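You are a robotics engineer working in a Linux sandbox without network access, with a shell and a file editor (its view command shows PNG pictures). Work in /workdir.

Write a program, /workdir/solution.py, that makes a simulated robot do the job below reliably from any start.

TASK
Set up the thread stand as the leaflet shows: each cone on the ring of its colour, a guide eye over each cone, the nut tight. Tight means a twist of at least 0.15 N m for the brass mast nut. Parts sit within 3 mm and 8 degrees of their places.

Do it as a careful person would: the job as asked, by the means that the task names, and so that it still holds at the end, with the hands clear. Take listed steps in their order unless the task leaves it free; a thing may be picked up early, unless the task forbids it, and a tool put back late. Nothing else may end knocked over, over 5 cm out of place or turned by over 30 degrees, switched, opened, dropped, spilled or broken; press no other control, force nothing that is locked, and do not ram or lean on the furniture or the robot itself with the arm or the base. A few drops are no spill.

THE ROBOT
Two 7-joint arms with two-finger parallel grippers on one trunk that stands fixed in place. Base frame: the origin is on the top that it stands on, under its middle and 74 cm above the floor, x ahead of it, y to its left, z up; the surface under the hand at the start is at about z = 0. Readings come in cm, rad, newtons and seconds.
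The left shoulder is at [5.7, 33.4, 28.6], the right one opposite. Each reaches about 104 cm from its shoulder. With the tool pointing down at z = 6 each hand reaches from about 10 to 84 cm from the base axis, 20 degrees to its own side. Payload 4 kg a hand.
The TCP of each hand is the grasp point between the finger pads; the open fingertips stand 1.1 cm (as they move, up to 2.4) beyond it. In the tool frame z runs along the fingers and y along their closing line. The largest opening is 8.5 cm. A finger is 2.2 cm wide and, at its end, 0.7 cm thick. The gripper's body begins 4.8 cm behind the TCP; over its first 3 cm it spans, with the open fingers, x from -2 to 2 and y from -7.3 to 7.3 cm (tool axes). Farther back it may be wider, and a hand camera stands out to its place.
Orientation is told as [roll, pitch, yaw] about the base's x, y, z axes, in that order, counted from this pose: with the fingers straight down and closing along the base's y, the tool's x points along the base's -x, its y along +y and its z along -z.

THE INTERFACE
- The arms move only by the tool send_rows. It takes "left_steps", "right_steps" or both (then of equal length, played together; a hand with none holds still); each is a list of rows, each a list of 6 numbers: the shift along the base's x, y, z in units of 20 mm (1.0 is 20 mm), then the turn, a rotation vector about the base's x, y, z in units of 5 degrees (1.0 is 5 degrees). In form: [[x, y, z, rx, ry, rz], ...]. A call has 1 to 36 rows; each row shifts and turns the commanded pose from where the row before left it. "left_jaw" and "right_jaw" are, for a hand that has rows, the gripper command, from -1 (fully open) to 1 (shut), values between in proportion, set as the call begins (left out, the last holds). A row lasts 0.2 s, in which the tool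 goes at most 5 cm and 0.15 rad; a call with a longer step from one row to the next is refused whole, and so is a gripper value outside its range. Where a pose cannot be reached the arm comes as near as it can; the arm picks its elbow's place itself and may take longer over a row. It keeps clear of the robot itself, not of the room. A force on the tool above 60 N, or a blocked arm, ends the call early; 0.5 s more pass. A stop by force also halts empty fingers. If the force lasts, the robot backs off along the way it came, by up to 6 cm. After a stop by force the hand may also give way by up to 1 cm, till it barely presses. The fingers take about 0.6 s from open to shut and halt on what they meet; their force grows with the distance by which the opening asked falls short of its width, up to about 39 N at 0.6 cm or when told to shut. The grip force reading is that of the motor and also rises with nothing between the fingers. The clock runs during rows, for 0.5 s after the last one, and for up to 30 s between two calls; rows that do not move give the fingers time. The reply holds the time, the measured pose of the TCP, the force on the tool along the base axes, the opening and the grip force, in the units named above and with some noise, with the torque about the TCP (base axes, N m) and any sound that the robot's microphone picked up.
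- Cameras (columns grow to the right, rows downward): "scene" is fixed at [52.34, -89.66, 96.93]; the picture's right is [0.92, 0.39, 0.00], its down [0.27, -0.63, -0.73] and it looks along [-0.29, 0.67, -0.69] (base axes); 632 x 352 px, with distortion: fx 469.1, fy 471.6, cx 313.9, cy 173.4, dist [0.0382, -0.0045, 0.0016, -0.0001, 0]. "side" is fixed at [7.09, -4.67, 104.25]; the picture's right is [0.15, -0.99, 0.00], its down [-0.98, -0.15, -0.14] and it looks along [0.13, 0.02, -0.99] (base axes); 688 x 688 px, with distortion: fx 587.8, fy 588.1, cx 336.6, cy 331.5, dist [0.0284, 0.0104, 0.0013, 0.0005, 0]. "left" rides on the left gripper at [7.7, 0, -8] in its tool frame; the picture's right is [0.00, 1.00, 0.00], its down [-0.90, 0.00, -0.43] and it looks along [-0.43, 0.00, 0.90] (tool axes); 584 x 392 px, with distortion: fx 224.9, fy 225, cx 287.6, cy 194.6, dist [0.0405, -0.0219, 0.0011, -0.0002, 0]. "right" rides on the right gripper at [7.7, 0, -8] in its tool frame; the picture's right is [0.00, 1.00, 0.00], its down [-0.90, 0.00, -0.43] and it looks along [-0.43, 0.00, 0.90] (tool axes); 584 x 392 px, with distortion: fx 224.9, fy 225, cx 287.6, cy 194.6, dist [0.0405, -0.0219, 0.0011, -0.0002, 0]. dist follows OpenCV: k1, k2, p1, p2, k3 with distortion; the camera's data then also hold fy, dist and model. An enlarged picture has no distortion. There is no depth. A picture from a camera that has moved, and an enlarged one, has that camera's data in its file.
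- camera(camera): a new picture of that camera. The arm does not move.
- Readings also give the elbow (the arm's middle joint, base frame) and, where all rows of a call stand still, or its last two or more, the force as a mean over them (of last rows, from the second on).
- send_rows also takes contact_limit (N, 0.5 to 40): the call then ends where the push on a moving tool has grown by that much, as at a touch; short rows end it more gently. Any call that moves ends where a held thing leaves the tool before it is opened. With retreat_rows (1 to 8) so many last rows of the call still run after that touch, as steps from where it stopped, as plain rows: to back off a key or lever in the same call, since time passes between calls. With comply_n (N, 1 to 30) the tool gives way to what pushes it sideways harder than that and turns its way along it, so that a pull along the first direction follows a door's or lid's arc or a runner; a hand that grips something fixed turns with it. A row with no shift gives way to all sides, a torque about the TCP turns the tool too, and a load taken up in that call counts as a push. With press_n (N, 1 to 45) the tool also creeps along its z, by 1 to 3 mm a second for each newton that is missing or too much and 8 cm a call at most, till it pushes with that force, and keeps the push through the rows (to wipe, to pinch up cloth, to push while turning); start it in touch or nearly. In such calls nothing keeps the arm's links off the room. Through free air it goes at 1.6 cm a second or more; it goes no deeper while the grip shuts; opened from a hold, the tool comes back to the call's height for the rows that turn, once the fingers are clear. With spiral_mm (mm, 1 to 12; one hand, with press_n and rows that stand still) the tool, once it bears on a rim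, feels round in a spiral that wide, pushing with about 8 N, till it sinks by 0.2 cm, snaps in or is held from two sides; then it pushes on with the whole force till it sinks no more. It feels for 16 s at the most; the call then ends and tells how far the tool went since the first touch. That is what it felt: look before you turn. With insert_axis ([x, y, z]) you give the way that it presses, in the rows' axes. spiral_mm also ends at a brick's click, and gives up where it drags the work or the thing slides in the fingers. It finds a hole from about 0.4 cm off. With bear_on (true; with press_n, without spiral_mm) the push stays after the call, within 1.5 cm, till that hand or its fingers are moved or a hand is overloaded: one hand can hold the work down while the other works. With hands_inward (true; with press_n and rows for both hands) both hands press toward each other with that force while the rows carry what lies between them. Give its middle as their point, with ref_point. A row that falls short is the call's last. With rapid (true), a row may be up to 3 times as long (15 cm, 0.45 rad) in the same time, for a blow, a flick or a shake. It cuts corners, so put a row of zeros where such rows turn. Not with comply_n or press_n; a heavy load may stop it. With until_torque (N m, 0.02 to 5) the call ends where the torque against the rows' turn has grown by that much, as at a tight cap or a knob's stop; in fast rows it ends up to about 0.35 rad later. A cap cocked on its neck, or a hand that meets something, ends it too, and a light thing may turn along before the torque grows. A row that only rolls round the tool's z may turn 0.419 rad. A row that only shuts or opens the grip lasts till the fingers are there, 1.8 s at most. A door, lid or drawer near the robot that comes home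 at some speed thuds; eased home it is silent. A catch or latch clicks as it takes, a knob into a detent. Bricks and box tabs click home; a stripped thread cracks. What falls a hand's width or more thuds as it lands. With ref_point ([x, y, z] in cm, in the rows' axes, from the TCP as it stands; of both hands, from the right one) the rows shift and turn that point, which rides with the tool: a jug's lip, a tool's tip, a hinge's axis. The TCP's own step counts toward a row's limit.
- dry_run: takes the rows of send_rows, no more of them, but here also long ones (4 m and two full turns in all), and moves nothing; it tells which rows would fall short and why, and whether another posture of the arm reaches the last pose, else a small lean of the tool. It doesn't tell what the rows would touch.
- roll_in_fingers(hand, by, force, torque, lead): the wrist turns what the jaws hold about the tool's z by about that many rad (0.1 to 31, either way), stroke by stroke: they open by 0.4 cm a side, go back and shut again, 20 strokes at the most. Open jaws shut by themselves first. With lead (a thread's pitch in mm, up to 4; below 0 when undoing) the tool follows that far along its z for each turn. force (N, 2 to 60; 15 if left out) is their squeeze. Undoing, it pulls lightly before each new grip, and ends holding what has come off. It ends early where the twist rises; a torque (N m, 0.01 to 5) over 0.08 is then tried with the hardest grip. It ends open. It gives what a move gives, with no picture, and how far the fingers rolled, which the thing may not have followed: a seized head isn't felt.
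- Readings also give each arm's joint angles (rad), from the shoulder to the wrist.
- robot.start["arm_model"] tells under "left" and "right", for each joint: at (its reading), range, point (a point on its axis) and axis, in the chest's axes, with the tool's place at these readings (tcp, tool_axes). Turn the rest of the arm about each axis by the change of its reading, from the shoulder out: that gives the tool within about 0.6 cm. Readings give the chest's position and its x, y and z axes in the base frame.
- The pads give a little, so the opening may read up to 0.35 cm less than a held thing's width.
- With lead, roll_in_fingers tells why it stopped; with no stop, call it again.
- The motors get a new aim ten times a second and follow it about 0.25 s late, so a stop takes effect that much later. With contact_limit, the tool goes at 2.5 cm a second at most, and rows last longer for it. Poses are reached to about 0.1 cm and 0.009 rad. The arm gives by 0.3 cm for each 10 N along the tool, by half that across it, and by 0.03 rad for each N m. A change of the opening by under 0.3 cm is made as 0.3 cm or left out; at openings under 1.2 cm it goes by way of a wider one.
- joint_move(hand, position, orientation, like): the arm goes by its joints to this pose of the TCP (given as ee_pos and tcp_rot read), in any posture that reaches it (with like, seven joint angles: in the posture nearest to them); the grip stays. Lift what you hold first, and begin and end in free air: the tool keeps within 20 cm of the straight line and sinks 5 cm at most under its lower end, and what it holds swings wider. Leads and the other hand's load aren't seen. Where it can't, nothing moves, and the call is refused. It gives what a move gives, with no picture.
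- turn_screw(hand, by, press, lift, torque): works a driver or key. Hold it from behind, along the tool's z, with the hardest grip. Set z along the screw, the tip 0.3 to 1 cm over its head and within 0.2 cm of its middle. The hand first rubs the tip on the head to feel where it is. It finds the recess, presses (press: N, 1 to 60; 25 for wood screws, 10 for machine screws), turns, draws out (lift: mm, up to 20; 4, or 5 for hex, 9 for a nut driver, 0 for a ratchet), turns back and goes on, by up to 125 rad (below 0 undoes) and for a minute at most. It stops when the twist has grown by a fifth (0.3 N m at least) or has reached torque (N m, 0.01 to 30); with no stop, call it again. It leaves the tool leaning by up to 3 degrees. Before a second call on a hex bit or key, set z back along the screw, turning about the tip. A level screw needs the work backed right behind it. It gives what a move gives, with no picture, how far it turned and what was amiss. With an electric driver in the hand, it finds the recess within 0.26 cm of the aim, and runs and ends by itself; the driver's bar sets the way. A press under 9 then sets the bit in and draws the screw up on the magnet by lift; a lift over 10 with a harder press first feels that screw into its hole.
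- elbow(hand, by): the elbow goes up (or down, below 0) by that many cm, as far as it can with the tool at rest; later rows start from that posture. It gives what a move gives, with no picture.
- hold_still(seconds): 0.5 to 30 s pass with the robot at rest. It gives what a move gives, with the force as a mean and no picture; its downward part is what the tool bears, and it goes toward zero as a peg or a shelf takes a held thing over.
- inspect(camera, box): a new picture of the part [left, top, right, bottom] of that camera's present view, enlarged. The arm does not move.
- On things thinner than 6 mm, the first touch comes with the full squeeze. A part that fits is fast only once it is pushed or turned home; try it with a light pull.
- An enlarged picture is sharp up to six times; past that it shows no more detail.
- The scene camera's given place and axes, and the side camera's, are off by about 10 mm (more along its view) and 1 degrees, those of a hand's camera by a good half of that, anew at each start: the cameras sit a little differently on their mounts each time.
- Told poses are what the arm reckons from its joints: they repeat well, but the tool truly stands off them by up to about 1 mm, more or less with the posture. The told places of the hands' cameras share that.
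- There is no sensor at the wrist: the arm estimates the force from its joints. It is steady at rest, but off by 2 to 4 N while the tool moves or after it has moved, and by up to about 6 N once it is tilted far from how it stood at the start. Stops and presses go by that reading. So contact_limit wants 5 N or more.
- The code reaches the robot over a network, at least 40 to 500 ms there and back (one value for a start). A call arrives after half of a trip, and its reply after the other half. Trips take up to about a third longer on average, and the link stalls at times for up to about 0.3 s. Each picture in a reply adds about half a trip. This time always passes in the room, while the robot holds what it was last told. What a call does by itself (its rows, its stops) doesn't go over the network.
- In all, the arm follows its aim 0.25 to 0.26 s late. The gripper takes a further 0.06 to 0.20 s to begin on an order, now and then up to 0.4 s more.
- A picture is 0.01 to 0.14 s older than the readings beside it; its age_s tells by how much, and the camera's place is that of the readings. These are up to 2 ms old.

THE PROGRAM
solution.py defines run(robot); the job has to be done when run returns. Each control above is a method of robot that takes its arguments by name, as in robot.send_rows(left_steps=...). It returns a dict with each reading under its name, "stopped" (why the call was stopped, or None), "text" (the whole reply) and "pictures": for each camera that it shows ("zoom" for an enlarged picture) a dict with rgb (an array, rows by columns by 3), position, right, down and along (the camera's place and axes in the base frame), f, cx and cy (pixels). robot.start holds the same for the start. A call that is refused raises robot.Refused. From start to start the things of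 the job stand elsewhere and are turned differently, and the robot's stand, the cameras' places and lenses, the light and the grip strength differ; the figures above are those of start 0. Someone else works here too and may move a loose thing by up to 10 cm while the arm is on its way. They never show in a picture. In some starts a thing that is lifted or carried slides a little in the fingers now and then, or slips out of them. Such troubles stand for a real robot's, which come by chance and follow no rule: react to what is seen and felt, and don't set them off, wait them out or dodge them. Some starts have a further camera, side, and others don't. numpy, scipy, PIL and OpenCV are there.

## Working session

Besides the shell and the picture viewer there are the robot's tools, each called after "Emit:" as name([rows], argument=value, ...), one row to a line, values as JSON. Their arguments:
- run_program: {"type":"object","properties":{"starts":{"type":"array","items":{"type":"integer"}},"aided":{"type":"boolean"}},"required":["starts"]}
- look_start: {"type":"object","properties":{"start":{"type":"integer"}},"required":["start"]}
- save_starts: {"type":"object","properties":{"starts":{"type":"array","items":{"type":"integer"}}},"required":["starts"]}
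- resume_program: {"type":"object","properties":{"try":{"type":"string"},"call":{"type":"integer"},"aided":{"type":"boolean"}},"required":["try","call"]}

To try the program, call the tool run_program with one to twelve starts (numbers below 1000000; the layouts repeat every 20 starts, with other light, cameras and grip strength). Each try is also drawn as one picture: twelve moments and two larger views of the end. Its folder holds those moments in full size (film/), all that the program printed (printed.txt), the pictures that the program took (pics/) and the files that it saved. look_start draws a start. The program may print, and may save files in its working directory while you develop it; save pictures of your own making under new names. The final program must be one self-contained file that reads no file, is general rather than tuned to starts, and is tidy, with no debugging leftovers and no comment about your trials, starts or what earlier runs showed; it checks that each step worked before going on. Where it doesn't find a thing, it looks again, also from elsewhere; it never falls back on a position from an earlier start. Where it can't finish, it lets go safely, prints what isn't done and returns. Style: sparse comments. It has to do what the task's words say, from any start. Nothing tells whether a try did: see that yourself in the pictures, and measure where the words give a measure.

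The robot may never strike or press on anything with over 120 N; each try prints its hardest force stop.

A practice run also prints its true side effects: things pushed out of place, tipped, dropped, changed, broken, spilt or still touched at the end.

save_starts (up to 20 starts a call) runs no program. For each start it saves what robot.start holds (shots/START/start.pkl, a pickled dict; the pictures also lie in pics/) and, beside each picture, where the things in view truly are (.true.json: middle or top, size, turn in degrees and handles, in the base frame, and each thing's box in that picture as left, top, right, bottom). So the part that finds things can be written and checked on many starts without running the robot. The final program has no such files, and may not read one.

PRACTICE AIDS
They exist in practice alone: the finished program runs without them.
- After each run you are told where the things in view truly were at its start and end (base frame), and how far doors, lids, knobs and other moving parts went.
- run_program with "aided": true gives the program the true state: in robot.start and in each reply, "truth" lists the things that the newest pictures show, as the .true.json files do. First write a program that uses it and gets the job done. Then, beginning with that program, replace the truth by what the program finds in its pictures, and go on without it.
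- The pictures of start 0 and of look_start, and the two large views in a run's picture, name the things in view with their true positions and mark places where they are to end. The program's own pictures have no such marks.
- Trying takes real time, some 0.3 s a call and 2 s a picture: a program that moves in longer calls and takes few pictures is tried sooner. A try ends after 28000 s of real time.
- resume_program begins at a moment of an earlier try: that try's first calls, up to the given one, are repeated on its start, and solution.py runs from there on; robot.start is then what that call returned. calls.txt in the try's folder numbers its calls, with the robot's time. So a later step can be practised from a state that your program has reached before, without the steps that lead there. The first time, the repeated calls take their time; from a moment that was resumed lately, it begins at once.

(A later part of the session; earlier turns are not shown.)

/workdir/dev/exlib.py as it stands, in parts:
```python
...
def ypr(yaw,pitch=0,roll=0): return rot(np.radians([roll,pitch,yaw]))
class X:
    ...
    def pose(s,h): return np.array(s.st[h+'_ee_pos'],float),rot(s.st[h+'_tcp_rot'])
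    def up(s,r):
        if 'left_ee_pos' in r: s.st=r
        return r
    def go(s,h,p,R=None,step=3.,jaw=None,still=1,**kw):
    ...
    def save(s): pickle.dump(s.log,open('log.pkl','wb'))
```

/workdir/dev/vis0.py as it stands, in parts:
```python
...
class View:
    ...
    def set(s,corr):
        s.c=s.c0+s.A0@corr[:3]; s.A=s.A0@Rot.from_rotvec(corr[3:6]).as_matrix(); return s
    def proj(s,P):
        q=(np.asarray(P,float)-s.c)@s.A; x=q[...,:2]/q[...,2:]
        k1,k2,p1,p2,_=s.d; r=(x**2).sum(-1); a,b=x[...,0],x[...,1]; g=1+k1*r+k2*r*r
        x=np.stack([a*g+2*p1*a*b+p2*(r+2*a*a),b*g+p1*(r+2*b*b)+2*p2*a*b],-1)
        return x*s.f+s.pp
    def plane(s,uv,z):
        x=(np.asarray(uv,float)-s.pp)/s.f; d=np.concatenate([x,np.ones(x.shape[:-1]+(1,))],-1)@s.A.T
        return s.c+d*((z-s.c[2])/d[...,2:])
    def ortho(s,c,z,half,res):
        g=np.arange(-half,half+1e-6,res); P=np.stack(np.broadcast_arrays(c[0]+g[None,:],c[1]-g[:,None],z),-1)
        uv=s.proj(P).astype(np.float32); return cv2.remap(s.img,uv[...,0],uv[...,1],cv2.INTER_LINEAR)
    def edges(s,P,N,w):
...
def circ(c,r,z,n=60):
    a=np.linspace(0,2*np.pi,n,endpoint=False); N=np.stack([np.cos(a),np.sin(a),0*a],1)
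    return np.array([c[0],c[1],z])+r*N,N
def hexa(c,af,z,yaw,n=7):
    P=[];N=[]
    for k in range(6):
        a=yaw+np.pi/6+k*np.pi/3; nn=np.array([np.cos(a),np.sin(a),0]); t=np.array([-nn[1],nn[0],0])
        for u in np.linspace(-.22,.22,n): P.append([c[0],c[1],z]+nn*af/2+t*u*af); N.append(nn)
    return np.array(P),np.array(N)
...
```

View /tmp/a.png

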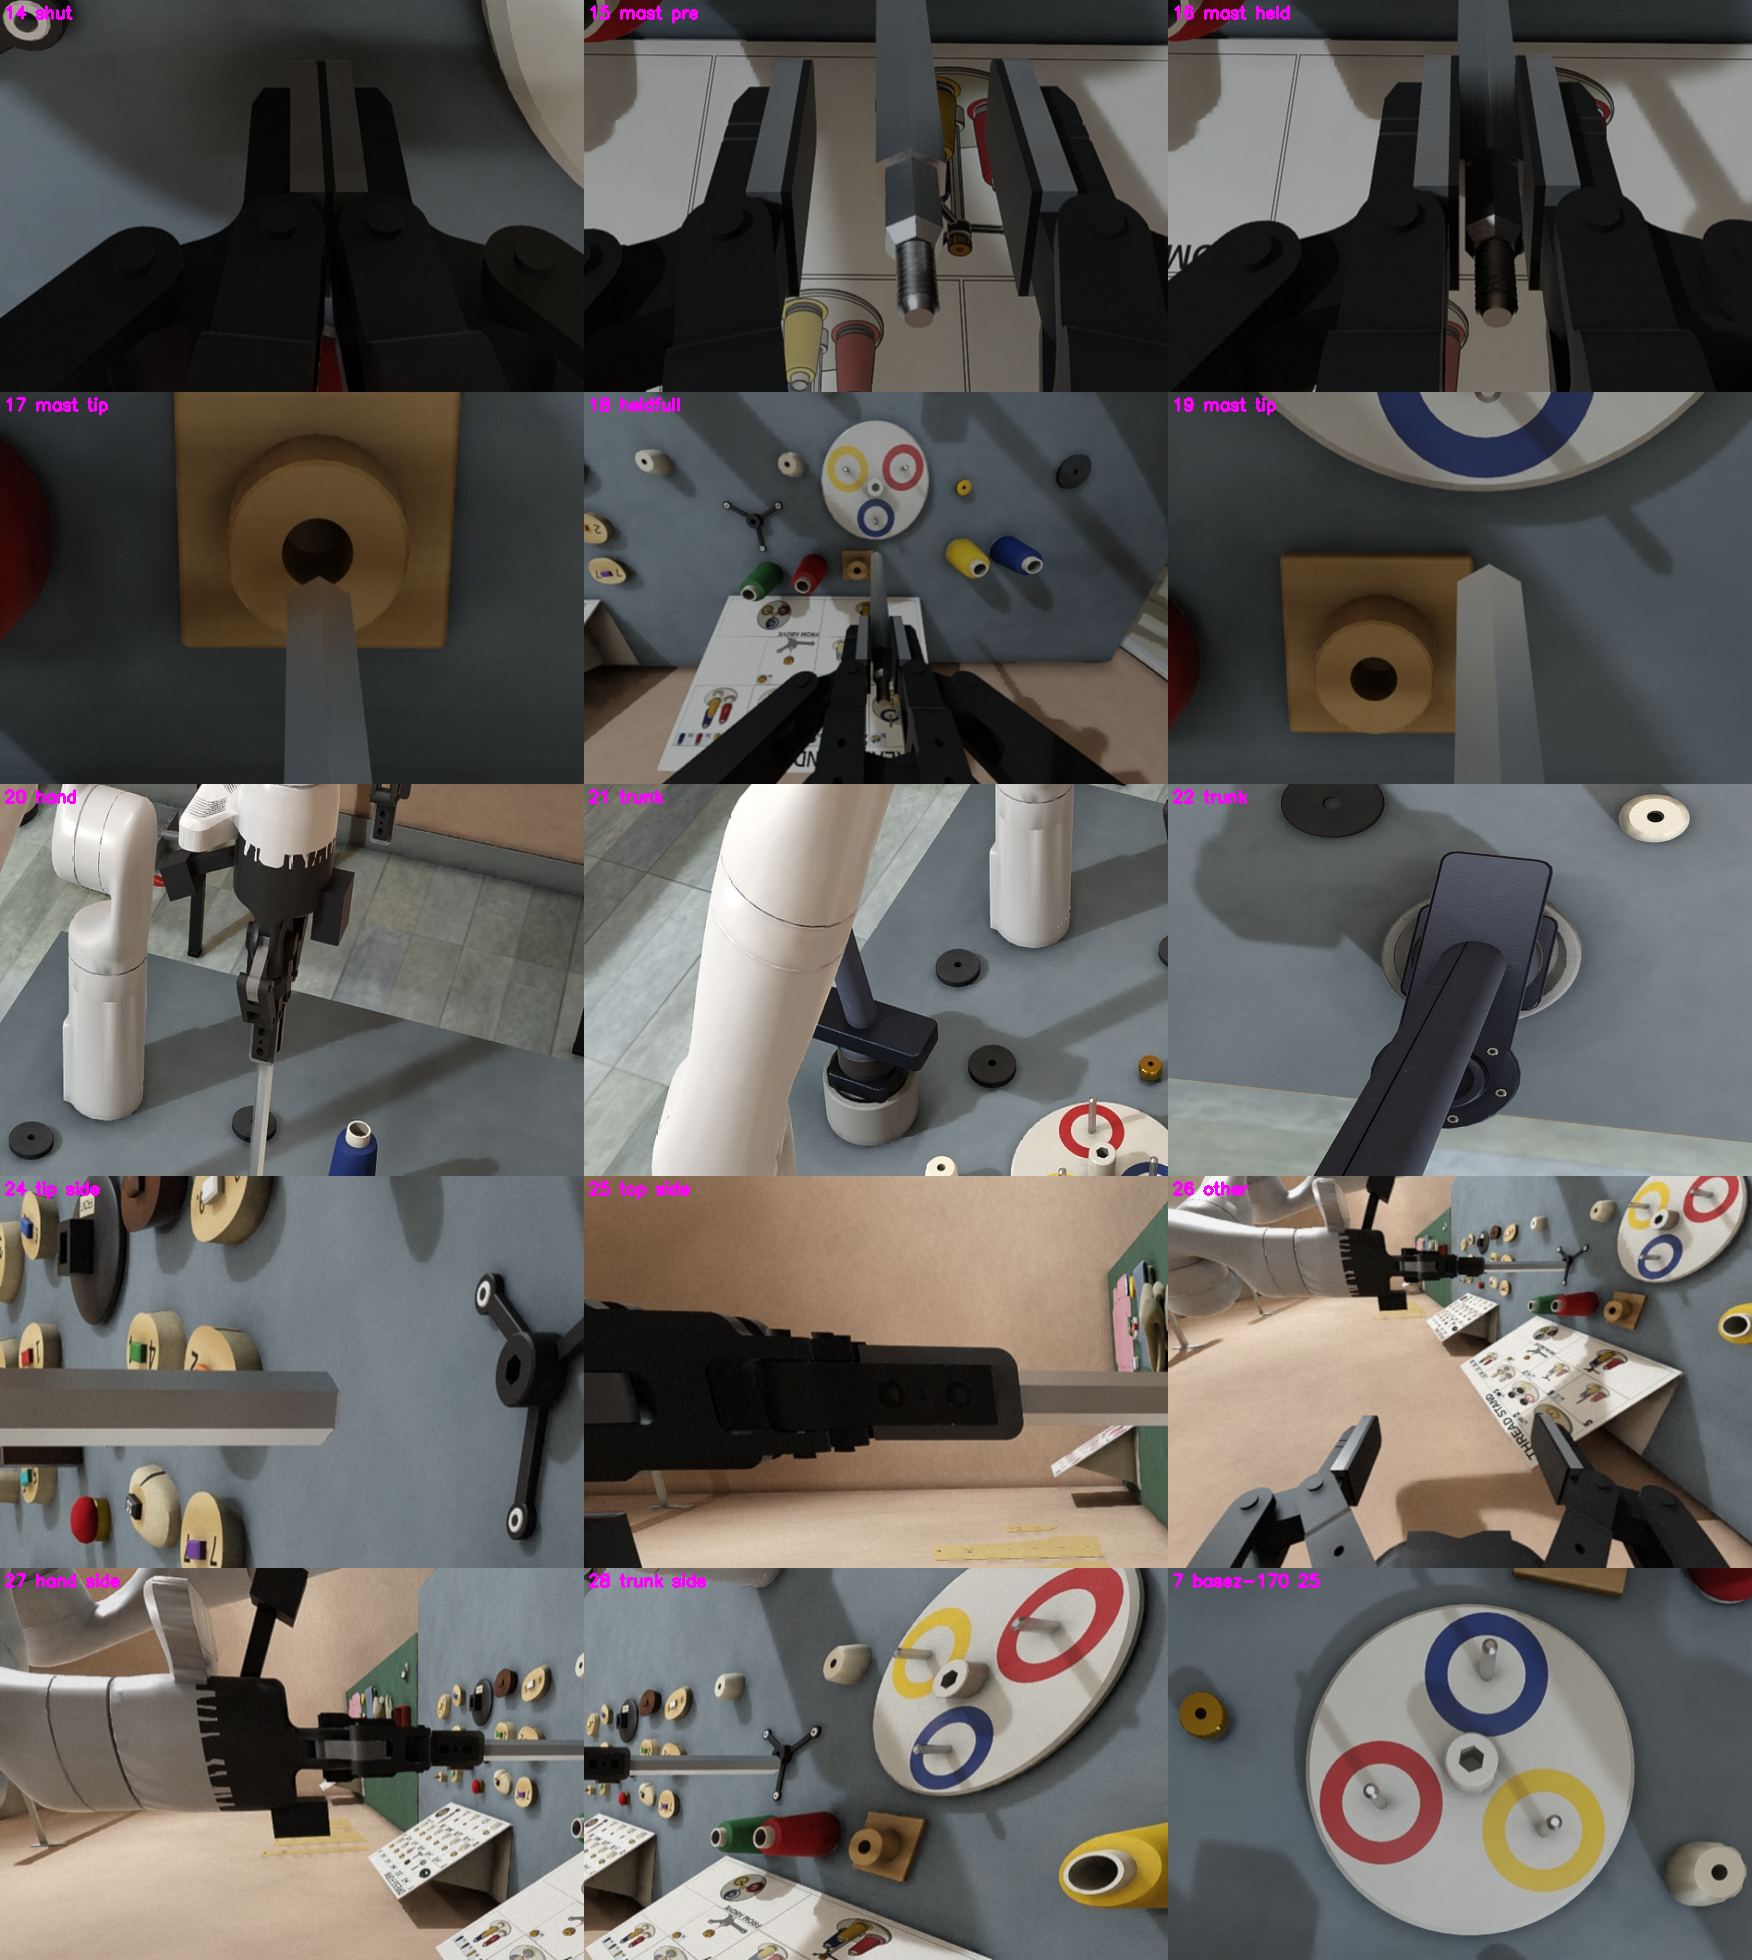

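```bash
cd /workdir; cat > dev/m3.py <<'E'
import sys; sys.path.insert(0,'dev')
from vis0 import *; from mont import mont
np.set_printoptions(suppress=True,precision=3,linewidth=170)
log=pickle.load(open('runs/004_start0/log.pkl','rb'))
V=[View(log[i]) for i in range(14)]
def model(p,full):
    x,y,yaw,z,Rp,ri,ro,zs,rs,af,zp,rp,Rd=p
    L=[]
    for k in range(3):
        a=yaw+k*2*np.pi/3; c=(x+Rp*np.cos(a),y+Rp*np.sin(a))
        L+=[circ(c,ri,z),circ(c,ro,z)]
    if full:
        L+=[hexa((x,y),af,zs,yaw)]
    if full>1:
        for k in range(3):
            a=yaw+k*2*np.pi/3; c=(x+Rp*np.cos(a),y+Rp*np.sin(a)); L+=[circ(c,rp,zp,12)]
        L+=[circ((x,y),rs,zs,30),circ((x,y),Rd,z,80)]
    return np.vstack([l[0] for l in L]),np.vstack([l[1] for l in L])
p=np.array([-.58,-.2,-.6,-.009,.005,-.003, 26.4,.2,0,1.3,5.4,2.2,3.5,3.1,1.4,1.29,5.15,.2,9.25])
def run(p,ws,full,use):
  for w in ws:
    P,N=model(p[6:],full)
    obs=[v.set(p[:6]).edges(P,N,w) for v in use]
    def res(q):
        P,N=model(q[6:],full); r=[((v.set(q[:6]).proj(P)-e)*m).sum(1)[ok] for v,(e,m,ok) in zip(use,obs)]
        return np.concatenate(r+[q[:3]*.5,q[3:6]*20,(q[13:]-p[13:])*.01])
    s=least_squares(res,p,loss='cauchy',f_scale=w/5); p=s.x
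    print(p,np.median(abs(s.fun)))
  return p,obs
p,obs=run(p,[8,6,4,3],0,V)
p[13]=p[9]+1.8; p[16]=p[9]+3.85
p,obs=run(p,[3,3],1,V)
p,obs=run(p,[2,2,2],2,V[1::2])
P,N=model(p[6:],2); np.save('/tmp/c004.npy',p)
print([round(np.median(abs(((v.set(p[:6]).proj(P)-e)*m).sum(1)[ok])),2) for v,(e,m,ok) in zip(V[1::2],obs)])
# side view of the right hand from the left camera
v=View(log[27]); 
def side(v,y,u):
    x=(np.array(u,float)-v.pp)/v.f; d=v.A@np.r_[x,1]; return v.c+d*(y-v.c[1])/d[1]-[33,0,36]
for n,u,y in [('cam corner',(255,0),0),('cam corner',(293,58),2),('cam corner',(308,10),2),('vision tip',(150,10),2),('vision low',(215,80),3),('box',(273,268),2),('box',(328,268),2),('box',(328,235),2),('body',(287,115),0),('body',(280,232),0),('wrist',(100,245),0),('wrist',(100,108),0),('tip',(484,178),1)]: print(n,side(v,y,u))
v=View(log[24])
for u in [(338,218),(338,240),(328,268),(310,197),(250,195),(250,268)]: print(side(v,0,u))
def tri(obs):
    def r(P): return np.concatenate([v.proj(P)-uv for v,uv in obs])
    s=least_squares(r,[3,0,10]); return s.x,s.fun
a,b=View(log[21]),View(log[22])
print(tri([(a,(922-584,1042-784)),(b,(1548-1168,865-784))]),tri([(a,(937-584,1021-784)),(b,(1446-1168,855-784))]))
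print(tri([(a,(862-584,1022-784)),(b,(1472-1168,965-784))]))
print(b.plane([1382-1168,955-784],6),b.plane([1580-1168,958-784],6),b.plane([1470-1168,1080-784],14))
E
python3 dev/m3.py
```

```text
[-0.63  -0.18  -1.022 -0.011  0.008 -0.008 26.4    0.171  0.014  1.405  5.406  2.206  3.485  3.1    1.4    1.29   5.15   0.2    9.25 ] 0.2100566244892669
[-0.623 -0.187 -1.02  -0.011  0.008 -0.008 26.4    0.172  0.014  1.406  5.405  2.206  3.484  3.1    1.4    1.29   5.15   0.2    9.25 ] 0.20425095133396892
[-0.621 -0.194 -1.001 -0.011  0.008 -0.009 26.399  0.172  0.014  1.409  5.401  2.205  3.481  3.1    1.4    1.29   5.15   0.2    9.25 ] 0.19814199229414786
[-0.621 -0.197 -0.995 -0.011  0.008 -0.009 26.399  0.172  0.015  1.411  5.399  2.204  3.48   3.1    1.4    1.29   5.15   0.2    9.25 ] 0.1960652965817166
[-0.617 -0.197 -0.994 -0.011  0.008 -0.009 26.398  0.172  0.015  1.412  5.399  2.204  3.48   3.852  1.4    1.227  5.261  0.2    9.25 ] 0.20657887731368973
[-0.615 -0.191 -0.991 -0.011  0.008 -0.009 26.399  0.173  0.015  1.412  5.399  2.204  3.48   4.007  1.4    1.218  5.261  0.2    9.25 ] 0.199096854959795
[-0.625 -0.203 -1.003 -0.011  0.008 -0.01  26.396  0.171  0.016  1.402  5.402  2.204  3.485  3.982  1.39   1.227  5.395  0.201  9.316] 0.20674836710264968
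[-0.624 -0.206 -0.983 -0.011  0.008 -0.009 26.397  0.17   0.015  1.402  5.399  2.202  3.483  3.983  1.386  1.226  5.405  0.203  9.313] 0.21450070081190836
[-0.622 -0.204 -0.988 -0.011  0.008 -0.01  26.397  0.17   0.015  1.401  5.4    2.203  3.483  3.986  1.382  1.226  5.407  0.204  9.315] 0.21209270152746834
[np.float64(0.1), np.float64(0.29), np.float64(0.21), np.float64(0.28), np.float64(0.21), np.float64(0.28), np.float64(0.15)]
cam corner [-8.046  0.    10.916]
cam corner [-5.222  2.     9.325]
cam corner [-7.294  2.     8.323]
vision tip [-6.802  2.    15.75 ]
vision low [-3.944  3.    13.258]
box [ 5.537  2.    11.857]
box [5.704 2.    8.535]
box [3.711 2.    8.348]
body [-2.819  0.     9.956]
body [ 3.657  0.    11.228]
wrist [ 4.072  0.    21.5  ]
wrist [-2.902  0.    19.582]
tip [ 0.565  1.    -2.181]
[  0.52    0.    -15.918]
[  0.921   0.    -15.958]
[  1.439   0.    -15.788]
[  0.146   0.    -15.279]
[  0.118   0.    -14.007]
[  1.429   0.    -14.095]
(array([9.178, 0.07 , 8.653]), array([69.583, -6.066,  9.852, 28.019])) (array([8.973, 4.269, 8.005]), array([70.793, -7.041,  9.811, 28.101]))
(array([4.416, 2.345, 7.744]), array([94.926, -6.162, 13.233, 37.159]))
[5.638 7.    6.   ] [ 6.731 -1.117  6.   ] [ 1.638  1.998 14.   ]
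```

```bash
cd /workdir; cat > dev/m4.py <<'E'
import sys; sys.path.insert(0,'dev')
from vis0 import *; from mont import mont
np.set_printoptions(suppress=True,precision=3,linewidth=170)
corr=np.load('/tmp/c004.npy')[:6]
A=pickle.load(open('runs/003_start0/log.pkl','rb')); B=pickle.load(open('runs/004_start0/log.pkl','rb'))
a=lambda i:View(A[i],corr); b=lambda i:View(B[i],corr)
def tri(obs):
    def r(P): return np.concatenate([v.proj(P)-uv for v,uv in obs])
    s=least_squares(r,[26,0,3]); return s.x,abs(s.fun).max()
print('hub',tri([(a(13),(330,115)),(a(14),(302,171))]))
for u,w in (((178,74),(160,82)),((439,81),(443,88)),((302,308),(322,274))): print('eye',tri([(a(12),u),(a(14),w)]))
def radial(v,c,z,rmax,name):
    # refine the centre by symmetry, then list the radial edges
    c=np.array(c,float); r=np.arange(0.05,rmax,.005); an=np.linspace(0,6.283,90,endpoint=False)
    def prof(c):
        P=np.stack(np.broadcast_arrays(c[0]+r*np.cos(an)[:,None],c[1]+r*np.sin(an)[:,None],z),-1); uv=v.proj(P).astype(np.float32)
        I=cv2.remap(v.img.mean(2),uv[...,0],uv[...,1],cv2.INTER_CUBIC); return np.gradient(cv2.GaussianBlur(I,(0,0),2,sigmaY=.1),axis=1)
    for st in (.04,.01,.003):
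        G=[c+[i*st,j*st] for i in range(-4,5) for j in range(-4,5)]; c=max(G,key=lambda c:(np.median(prof(c),0)**2).sum())
    g=np.median(prof(c),0); k=[i for i in range(1,len(r)-1) if abs(g[i])>.08*abs(g).max() and abs(g[i])>=abs(g[i-1]) and abs(g[i])>abs(g[i+1])]
    print(name,c,[(round(r[i],3).item(),round(g[i].item(),1)) for i in k])
radial(a(15),a(15).plane([330,229],3.4)[:2],3.4,1.6,'holder')
radial(a(11),a(11).plane([273,199],10)[:2],10,1.5,'cone tube')
for z in (9.0,9.2): radial(a(11),a(11).plane([273,199],10)[:2],z,2.5,'cone thread')
radial(a(13),a(13).plane([330,115],1.6)[:2],1.6,1.5,'hub')
radial(a(12),a(12).plane([178,74],.55)[:2],.55,1,'eye')
radial(a(10),a(10).plane([342,228],19.45)[:2],19.45,.35,'stud')
radial(View(A[17]),View(A[17]).plane([296,212],1.45)[:2],1.45,1.5,'nut(uncal)')
radial(View(A[19]),View(A[19]).plane([288,220],.8)[:2],.8,3,'washer(uncal)')
# mast profile in the plane x = const, seen from the hand
v=b(15); 
def atx(v,u,x):
    q=(np.array(u,float)-v.pp)/v.f; d=v.A@np.r_[q,1]; return v.c+d*(x-v.c[0])/d[0]
top=v.plane([335,318],19.45); print('stud top',top)
for n,u,dx in [('shoulder near corner',(328,150),-.69),('shoulder side',(293,160),-.346),('small hex top near corner',(332,217),-.52),('small hex l',(303,226),-.26),('small hex r',(360,226),-.26),('chamfer top near',(332,233),-.36),('stud base near',(332,238),-.3)]: print(n,atx(v,u,top[0]+dx))
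v=b(19); print('tip',atx(v,(321,172),33.08-.69),atx(v,(290,189),33.08-.346),atx(v,(353,189),33.08-.346))
v=b(17); print('tip',atx(v,(319,183),41.44-.69),atx(v,(288,201),41.44-.346),atx(v,(350,201),41.44-.346))
def o(v,c,z,half):
    im=v.ortho(c,z,half,half/200).clip(0,255); im=(255*(im/im.max())**.7).astype(np.uint8)
    for k in np.arange(-half,half+.01,.5):
        u=int(200+k/half*200); cv2.line(im,(u,197),(u,203),(255,0,255),1); cv2.line(im,(197,u),(203,u),(255,0,255),1)
    return im
c=a(13).plane([330,115],1.6); im=o(a(13),c,1.6,1); col=im[:,195:200].mean((1,2)); print('hex AF',[(i-200)/200 for i in (np.argmin(np.diff(col[80:140]))+80.5,np.argmax(np.diff(col[260:320]))+260.5)])
# leaflet
v=View(B[18],corr); print('leaflet front',v.plane([143,204],0),v.plane([336,207],0))
v=View(A[0],corr); print(v.plane([113,217],0),v.plane([342,220],0))
import json
p=json.load(open('runs/002_start2/pics/002_zoom.json')); p['rgb']=np.zeros((3,3,3)); v=View(p); print('leaflet2',v.plane([150,433],0),v.plane([104,31],26.5), v.plane([687,475],0),v.plane([687,97],26.5))
E
python3 dev/m4.py
```

```text
hub (array([ 32.017, -22.556,   1.71 ]), np.float64(2.5884045923653503))
eye (array([ 29.337, -27.188,   0.609]), np.float64(1.525228884229108))
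eye (array([ 29.401, -17.852,   0.632]), np.float64(2.007307879718269))
eye (array([ 37.457, -22.573,   0.61 ]), np.float64(1.5787976889022275))
holder [ 22.883 -14.017] [(0.44, 13.0), (1.355, -2.5)]
cone tube [ 41.481 -12.594] [(1.035, 13.9), (1.09, -1.2), (1.255, -10.2)]
cone thread [ 41.478 -12.565] [(1.315, -2.9), (1.365, 0.4), (2.11, -0.3)]
cone thread [ 41.471 -12.501] [(1.3, -2.8), (1.35, 0.4), (2.09, -0.3)]
hub [ 32.029 -22.584] [(0.48, 4.1), (0.51, 1.4), (1.2, -5.4), (1.29, 4.4)]
eye [ 29.301 -27.251] [(0.22, 10.9), (0.24, 10.2), (0.47, -9.3), (0.685, -2.4), (0.735, 4.3)]
stud [41.221 -3.548] [(0.2, -16.7), (0.295, 4.6)]
nut(uncal) [26.861 15.793] [(0.315, 9.1), (1.13, -2.4)]
washer(uncal) [25.381 34.417] [(0.33, -0.4), (0.415, -0.5), (0.46, 3.2), (2.515, -0.9), (2.6, 4.3)]
stud top [41.296 -3.449 19.45 ]
shoulder near corner [40.606 -3.441 16.829]
shoulder side [40.95  -4.033 16.689]
small hex top near corner [40.776 -3.435 18.132]
small hex l [41.036 -3.876 18.065]
small hex r [41.036 -2.992 18.066]
chamfer top near [40.936 -3.44  18.294]
stud base near [40.996 -3.441 18.334]
tip [32.39  -0.023 19.973] [32.734 -0.612 19.936] [32.734  0.587 19.956]
tip [40.75  -3.532  6.985] [41.094 -4.128  7.025] [41.094 -2.935  7.039]
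hex AF [np.float64(-0.4625), np.float64(0.5025)]
leaflet front [ 48.897 -33.404   0.   ] [49.917 10.39   0.   ]
[ 48.86 -33.47   0.  ] [49.279 10.401  0.   ]
leaflet2 [53.598 39.079  0.   ] [68.462 39.285 26.5  ] [54.594  1.013  0.   ] [67.888  3.883 26.5  ]
```

```bash
cd /workdir; cat dev/exlib.py > solution.py; cat >> solution.py <<'E'
def run(robot):
    x=X(robot)
    x.go('right',[31,-12,14],ypr(-40))
    p0,R=x.pose('right'); c=np.zeros(3)
    def step(d,n=1,still=0,**kw):
        nonlocal c
        t=x.st['t']; c=c+d
        r=x.up(robot.send_rows(right_steps=[list(np.array(d)/2/n)+[0,0,0]]*n+[[0]*6]*still,**kw)); p,R2=x.pose('right')
        print('cmd',np.round(c,2),'err',np.round(p-p0-c,2),np.round(Rot.from_matrix(R2@R.T).as_rotvec()*1000),r['right_contact_force'],round(r['t']-t,1))
    step([0,0,0],still=5)
    for i in range(6): step([.03,0,0])
    for i in range(6): step([-.03,0,0])
    for i in range(5): step([0,.04,0])
    for i in range(5): step([0,-.04,0])
    for i in range(5): step([0,0,-.5],2)
    for i in range(3): step([0.04,0,-.5],2)
    for i in range(3): step([0,0.04,-.5],2,contact_limit=6)
    step([0,0,0],still=10)
    step([0,0,4],2)
    step([0,0,-2],2)
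E
```

```text
(no output)
```

Emit:
run_program(starts=[0])

```text
start 0: the program ran to its end; ended at 47 s after 38 calls; force stops 0; side effects: none; picture: runs/005_start0/film.png
truly, at the start (base frame, cm): thread stand base middle [26.5, 0.2, 2.7], turned -90.0 degrees; felt washer middle [10.2, 9.8, 0.4], turned 77.0 degrees; cone holder middle [23.0, -13.9, 1.7], turned 24.0 degrees; felt washer middle [24.8, 34.6, 0.4], turned 28.0 degrees; cone holder middle [11.6, -7.1, 1.7], turned -178.0 degrees; felt washer middle [0.6, 21.9, 0.4], turned 103.0 degrees; cone holder middle [22.3, -36.5, 1.7], turned 140.0 degrees; blue thread cone middle [38.4, 25.8, 5.0], turned -104.0 degrees; red thread cone middle [41.5, -12.5, 5.0], turned 90.0 degrees; yellow thread cone middle [38.8, 17.2, 5.0], turned 83.0 degrees; stand mast middle [41.3, -3.5, 10.1], turned -91.0 degrees; thread guide middle [33.5, -22.5, 0.8], turned -91.0 degrees; brass mast nut middle [26.9, 15.7, 0.7], turned 12.0 degrees; leaflet middle [58.3, -11.4, 13.3], turned -91.0 degrees; green thread cone middle [43.0, -22.0, 5.0], turned 90.0 degrees; mast block middle [41.3, -3.5, 1.8], turned -91.0 degrees
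truly, at the end (base frame, cm): thread stand base middle [26.5, 0.2, 2.7], turned -90.0 degrees; felt washer middle [10.2, 9.8, 0.4], turned 77.0 degrees; cone holder middle [23.0, -13.9, 1.7], turned 24.0 degrees; felt washer middle [24.8, 34.6, 0.4], turned 28.0 degrees; cone holder middle [11.6, -7.1, 1.7], turned -178.0 degrees; felt washer middle [0.6, 21.9, 0.4], turned 103.0 degrees; cone holder middle [22.3, -36.5, 1.7], turned 140.0 degrees; blue thread cone middle [38.4, 25.8, 5.0], turned -104.0 degrees; red thread cone middle [41.5, -12.5, 5.0], turned 90.0 degrees; yellow thread cone middle [38.8, 17.2, 5.0], turned 83.0 degrees; stand mast middle [41.3, -3.5, 10.1], turned -91.0 degrees; thread guide middle [33.5, -22.5, 0.8], turned -91.0 degrees; brass mast nut middle [26.9, 15.7, 0.7], turned 12.0 degrees; mast block middle [41.3, -3.5, 1.8], turned -91.0 degrees; green thread cone middle [43.0, -22.0, 5.0], turned 90.0 degrees; leaflet middle [58.3, -11.4, 13.3], turned -91.0 degrees
  0.  2.] [0.4, -1.0, 1.3] 1.0
cmd [0.15 0.   0.  ] err [-0.02  0.05  0.03] [-0.  0.  2.] [0.6, -0.9, 1.2] 1.1
cmd [0.18 0.   0.  ] err [0.03 0.01 0.03] [ 1.  1. -0.] [0.6, -1.5, 0.1] 1.0
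cmd [0.15 0.   0.  ] err [0.01 0.04 0.04] [1. 1. 1.] [0.9, -1.4, -0.3] 1.0
cmd [0.12 0.   0.  ] err [0.04 0.04 0.03] [1. 1. 1.] [0.8, -1.4, -0.3] 1.1
cmd [0.09 0.   0.  ] err [-0.01 -0.02  0.02] [1. 1. 1.] [1.3, -1.6, -0.4] 1.1
cmd [0.06 0.   0.  ] err [ 0.02 -0.02  0.02] [1. 1. 1.] [1.3, -1.5, -0.4] 1.0
cmd [0.03 0.   0.  ] err [ 0.05 -0.02  0.02] [1. 1. 1.] [1.3, -1.5, -0.5] 1.0
cmd [0. 0. 0.] err [ 0.08 -0.02  0.02] [1. 1. 1.] [1.3, -1.5, -0.4] 1.1
cmd [0.   0.04 0.  ] err [0.03 0.06 0.04] [1. 1. 1.] [0.8, -0.8, -1.0] 1.1
cmd [0.   0.08 0.  ] err [0.03 0.01 0.03] [1. 1. 1.] [0.8, -0.8, -1.1] 1.0
cmd [0.   0.12 0.  ] err [ 0.03 -0.03  0.04] [1. 1. 1.] [0.8, -0.8, -1.0] 1.0
cmd [0.   0.16 0.  ] err [0.   0.02 0.02] [1. 1. 1.] [0.6, -1.7, -1.0] 1.1
cmd [0.  0.2 0. ] err [ 0.   -0.02  0.02] [1. 1. 1.] [0.7, -1.7, -1.0] 1.0
cmd [0.   0.16 0.  ] err [-0.01  0.02  0.02] [1. 1. 1.] [0.7, -1.7, -1.0] 1.1
cmd [0.   0.12 0.  ] err [-0.01  0.06  0.02] [1. 1. 1.] [0.6, -1.7, -1.0] 1.0
cmd [0.   0.08 0.  ] err [0.02 0.01 0.03] [1. 1. 1.] [0.3, -0.7, -0.8] 1.1
cmd [0.   0.04 0.  ] err [0.03 0.05 0.03] [1. 1. 1.] [0.4, -0.8, -0.8] 1.0
cmd [ 0. -0.  0.] err [ 0.01 -0.03  0.01] [1. 0. 0.] [0.1, 0.5, 0.0] 1.0
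cmd [ 0.  -0.  -0.5] err [-0.01  0.   -0.02] [1. 1. 2.] [-0.5, 0.9, -0.1] 1.3
cmd [ 0. -0. -1.] err [0.03 0.02 0.02] [1. 1. 2.] [-1.1, 0.3, 1.0] 1.2
cmd [ 0.  -0.  -1.5] err [ 0.01 -0.02  0.08] [1. 1. 2.] [-0.2, 0.3, -0.1] 1.2
cmd [ 0. -0. -2.] err [ 0.01 -0.01 -0.01] [1. 1. 2.] [0.5, 0.4, 1.4] 1.3
cmd [ 0.  -0.  -2.5] err [0.02 0.01 0.04] [1. 1. 2.] [0.8, 1.1, 0.0] 1.2
cmd [ 0.04 -0.   -3.  ] err [ 0.01  0.   -0.02] [1. 1. 2.] [-0.2, 0.3, 1.1] 1.3
cmd [ 0.08 -0.   -3.5 ] err [-0.01  0.    0.03] [ 1.  1. -0.] [-0.9, 1.7, 0.2] 1.2
cmd [ 0.12 -0.   -4.  ] err [-0.01  0.02  0.02] [1. 1. 2.] [-0.2, 1.9, 1.0] 1.2
cmd [ 0.12  0.04 -4.5 ] err [-0.04 -0.02  0.03] [1. 1. 2.] [-0.6, 0.6, 1.0] 1.3
cmd [ 0.12  0.08 -5.  ] err [-0.06  0.02  0.02] [0. 0. 0.] [-0.7, 1.4, 1.4] 1.2
cmd [ 0.12  0.12 -5.5 ] err [-0.01  0.01  0.02] [1. 1. 2.] [-0.3, 1.2, 0.7] 1.3
cmd [ 0.12  0.12 -5.5 ] err [-0.01  0.    0.04] [1. 1. 2.] [-0.3, 1.2, 0.7] 3.0
cmd [ 0.12  0.12 -1.5 ] err [-0.05 -0.01  0.1 ] [ 1. -2.  2.] [-0.6, 1.0, 0.6] 1.2
cmd [ 0.12  0.12 -3.5 ] err [-0.01  0.02  0.01] [1. 1. 2.] [0.1, 0.9, -0.1] 1.3
```

```bash
cd /workdir; cat runs/005_start0/printed.txt | cut -c1-120
```

```text
go right [ 31 -12  14] err [-0.03  0.03 -0.01] [-0.001 -0.004  0.   ] stop None t 2.5 F [0.4, -0.5, 1.1] open 8.51 q [0.
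cmd [0. 0. 0.] err [0.03 0.01 0.02] [-0.  0.  2.] [0.4, -0.6, 1.1] 2.1
cmd [0.03 0.   0.  ] err [0.   0.01 0.02] [-0.  0.  2.] [0.4, -0.6, 1.1] 1.0
cmd [0.06 0.   0.  ] err [-0.03  0.01  0.02] [-0.  0.  2.] [0.4, -0.6, 1.1] 1.0
cmd [0.09 0.   0.  ] err [0.04 0.04 0.03] [-0.  0.  2.] [0.5, -1.1, 1.3] 1.1
cmd [0.12 0.   0.  ] err [0.01 0.05 0.02] [-0.  0.  2.] [0.4, -1.0, 1.3] 1.0
cmd [0.15 0.   0.  ] err [-0.02  0.05  0.03] [-0.  0.  2.] [0.6, -0.9, 1.2] 1.1
cmd [0.18 0.   0.  ] err [0.03 0.01 0.03] [ 1.  1. -0.] [0.6, -1.5, 0.1] 1.0
cmd [0.15 0.   0.  ] err [0.01 0.04 0.04] [1. 1. 1.] [0.9, -1.4, -0.3] 1.0
cmd [0.12 0.   0.  ] err [0.04 0.04 0.03] [1. 1. 1.] [0.8, -1.4, -0.3] 1.1
cmd [0.09 0.   0.  ] err [-0.01 -0.02  0.02] [1. 1. 1.] [1.3, -1.6, -0.4] 1.1
cmd [0.06 0.   0.  ] err [ 0.02 -0.02  0.02] [1. 1. 1.] [1.3, -1.5, -0.4] 1.0
cmd [0.03 0.   0.  ] err [ 0.05 -0.02  0.02] [1. 1. 1.] [1.3, -1.5, -0.5] 1.0
cmd [0. 0. 0.] err [ 0.08 -0.02  0.02] [1. 1. 1.] [1.3, -1.5, -0.4] 1.1
cmd [0.   0.04 0.  ] err [0.03 0.06 0.04] [1. 1. 1.] [0.8, -0.8, -1.0] 1.1
cmd [0.   0.08 0.  ] err [0.03 0.01 0.03] [1. 1. 1.] [0.8, -0.8, -1.1] 1.0
cmd [0.   0.12 0.  ] err [ 0.03 -0.03  0.04] [1. 1. 1.] [0.8, -0.8, -1.0] 1.0
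cmd [0.   0.16 0.  ] err [0.   0.02 0.02] [1. 1. 1.] [0.6, -1.7, -1.0] 1.1
cmd [0.  0.2 0. ] err [ 0.   -0.02  0.02] [1. 1. 1.] [0.7, -1.7, -1.0] 1.0
cmd [0.   0.16 0.  ] err [-0.01  0.02  0.02] [1. 1. 1.] [0.7, -1.7, -1.0] 1.1
cmd [0.   0.12 0.  ] err [-0.01  0.06  0.02] [1. 1. 1.] [0.6, -1.7, -1.0] 1.0
cmd [0.   0.08 0.  ] err [0.02 0.01 0.03] [1. 1. 1.] [0.3, -0.7, -0.8] 1.1
cmd [0.   0.04 0.  ] err [0.03 0.05 0.03] [1. 1. 1.] [0.4, -0.8, -0.8] 1.0
cmd [ 0. -0.  0.] err [ 0.01 -0.03  0.01] [1. 0. 0.] [0.1, 0.5, 0.0] 1.0
cmd [ 0.  -0.  -0.5] err [-0.01  0.   -0.02] [1. 1. 2.] [-0.5, 0.9, -0.1] 1.3
cmd [ 0. -0. -1.] err [0.03 0.02 0.02] [1. 1. 2.] [-1.1, 0.3, 1.0] 1.2
cmd [ 0.  -0.  -1.5] err [ 0.01 -0.02  0.08] [1. 1. 2.] [-0.2, 0.3, -0.1] 1.2
cmd [ 0. -0. -2.] err [ 0.01 -0.01 -0.01] [1. 1. 2.] [0.5, 0.4, 1.4] 1.3
cmd [ 0.  -0.  -2.5] err [0.02 0.01 0.04] [1. 1. 2.] [0.8, 1.1, 0.0] 1.2
cmd [ 0.04 -0.   -3.  ] err [ 0.01  0.   -0.02] [1. 1. 2.] [-0.2, 0.3, 1.1] 1.3
cmd [ 0.08 -0.   -3.5 ] err [-0.01  0.    0.03] [ 1.  1. -0.] [-0.9, 1.7, 0.2] 1.2
cmd [ 0.12 -0.   -4.  ] err [-0.01  0.02  0.02] [1. 1. 2.] [-0.2, 1.9, 1.0] 1.2
cmd [ 0.12  0.04 -4.5 ] err [-0.04 -0.02  0.03] [1. 1. 2.] [-0.6, 0.6, 1.0] 1.3
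cmd [ 0.12  0.08 -5.  ] err [-0.06  0.02  0.02] [0. 0. 0.] [-0.7, 1.4, 1.4] 1.2
cmd [ 0.12  0.12 -5.5 ] err [-0.01  0.01  0.02] [1. 1. 2.] [-0.3, 1.2, 0.7] 1.3
cmd [ 0.12  0.12 -5.5 ] err [-0.01  0.    0.04] [1. 1. 2.] [-0.3, 1.2, 0.7] 3.0
cmd [ 0.12  0.12 -1.5 ] err [-0.05 -0.01  0.1 ] [ 1. -2.  2.] [-0.6, 1.0, 0.6] 1.2
cmd [ 0.12  0.12 -3.5 ] err [-0.01  0.02  0.01] [1. 1. 2.] [0.1, 0.9, -0.1] 1.3
```

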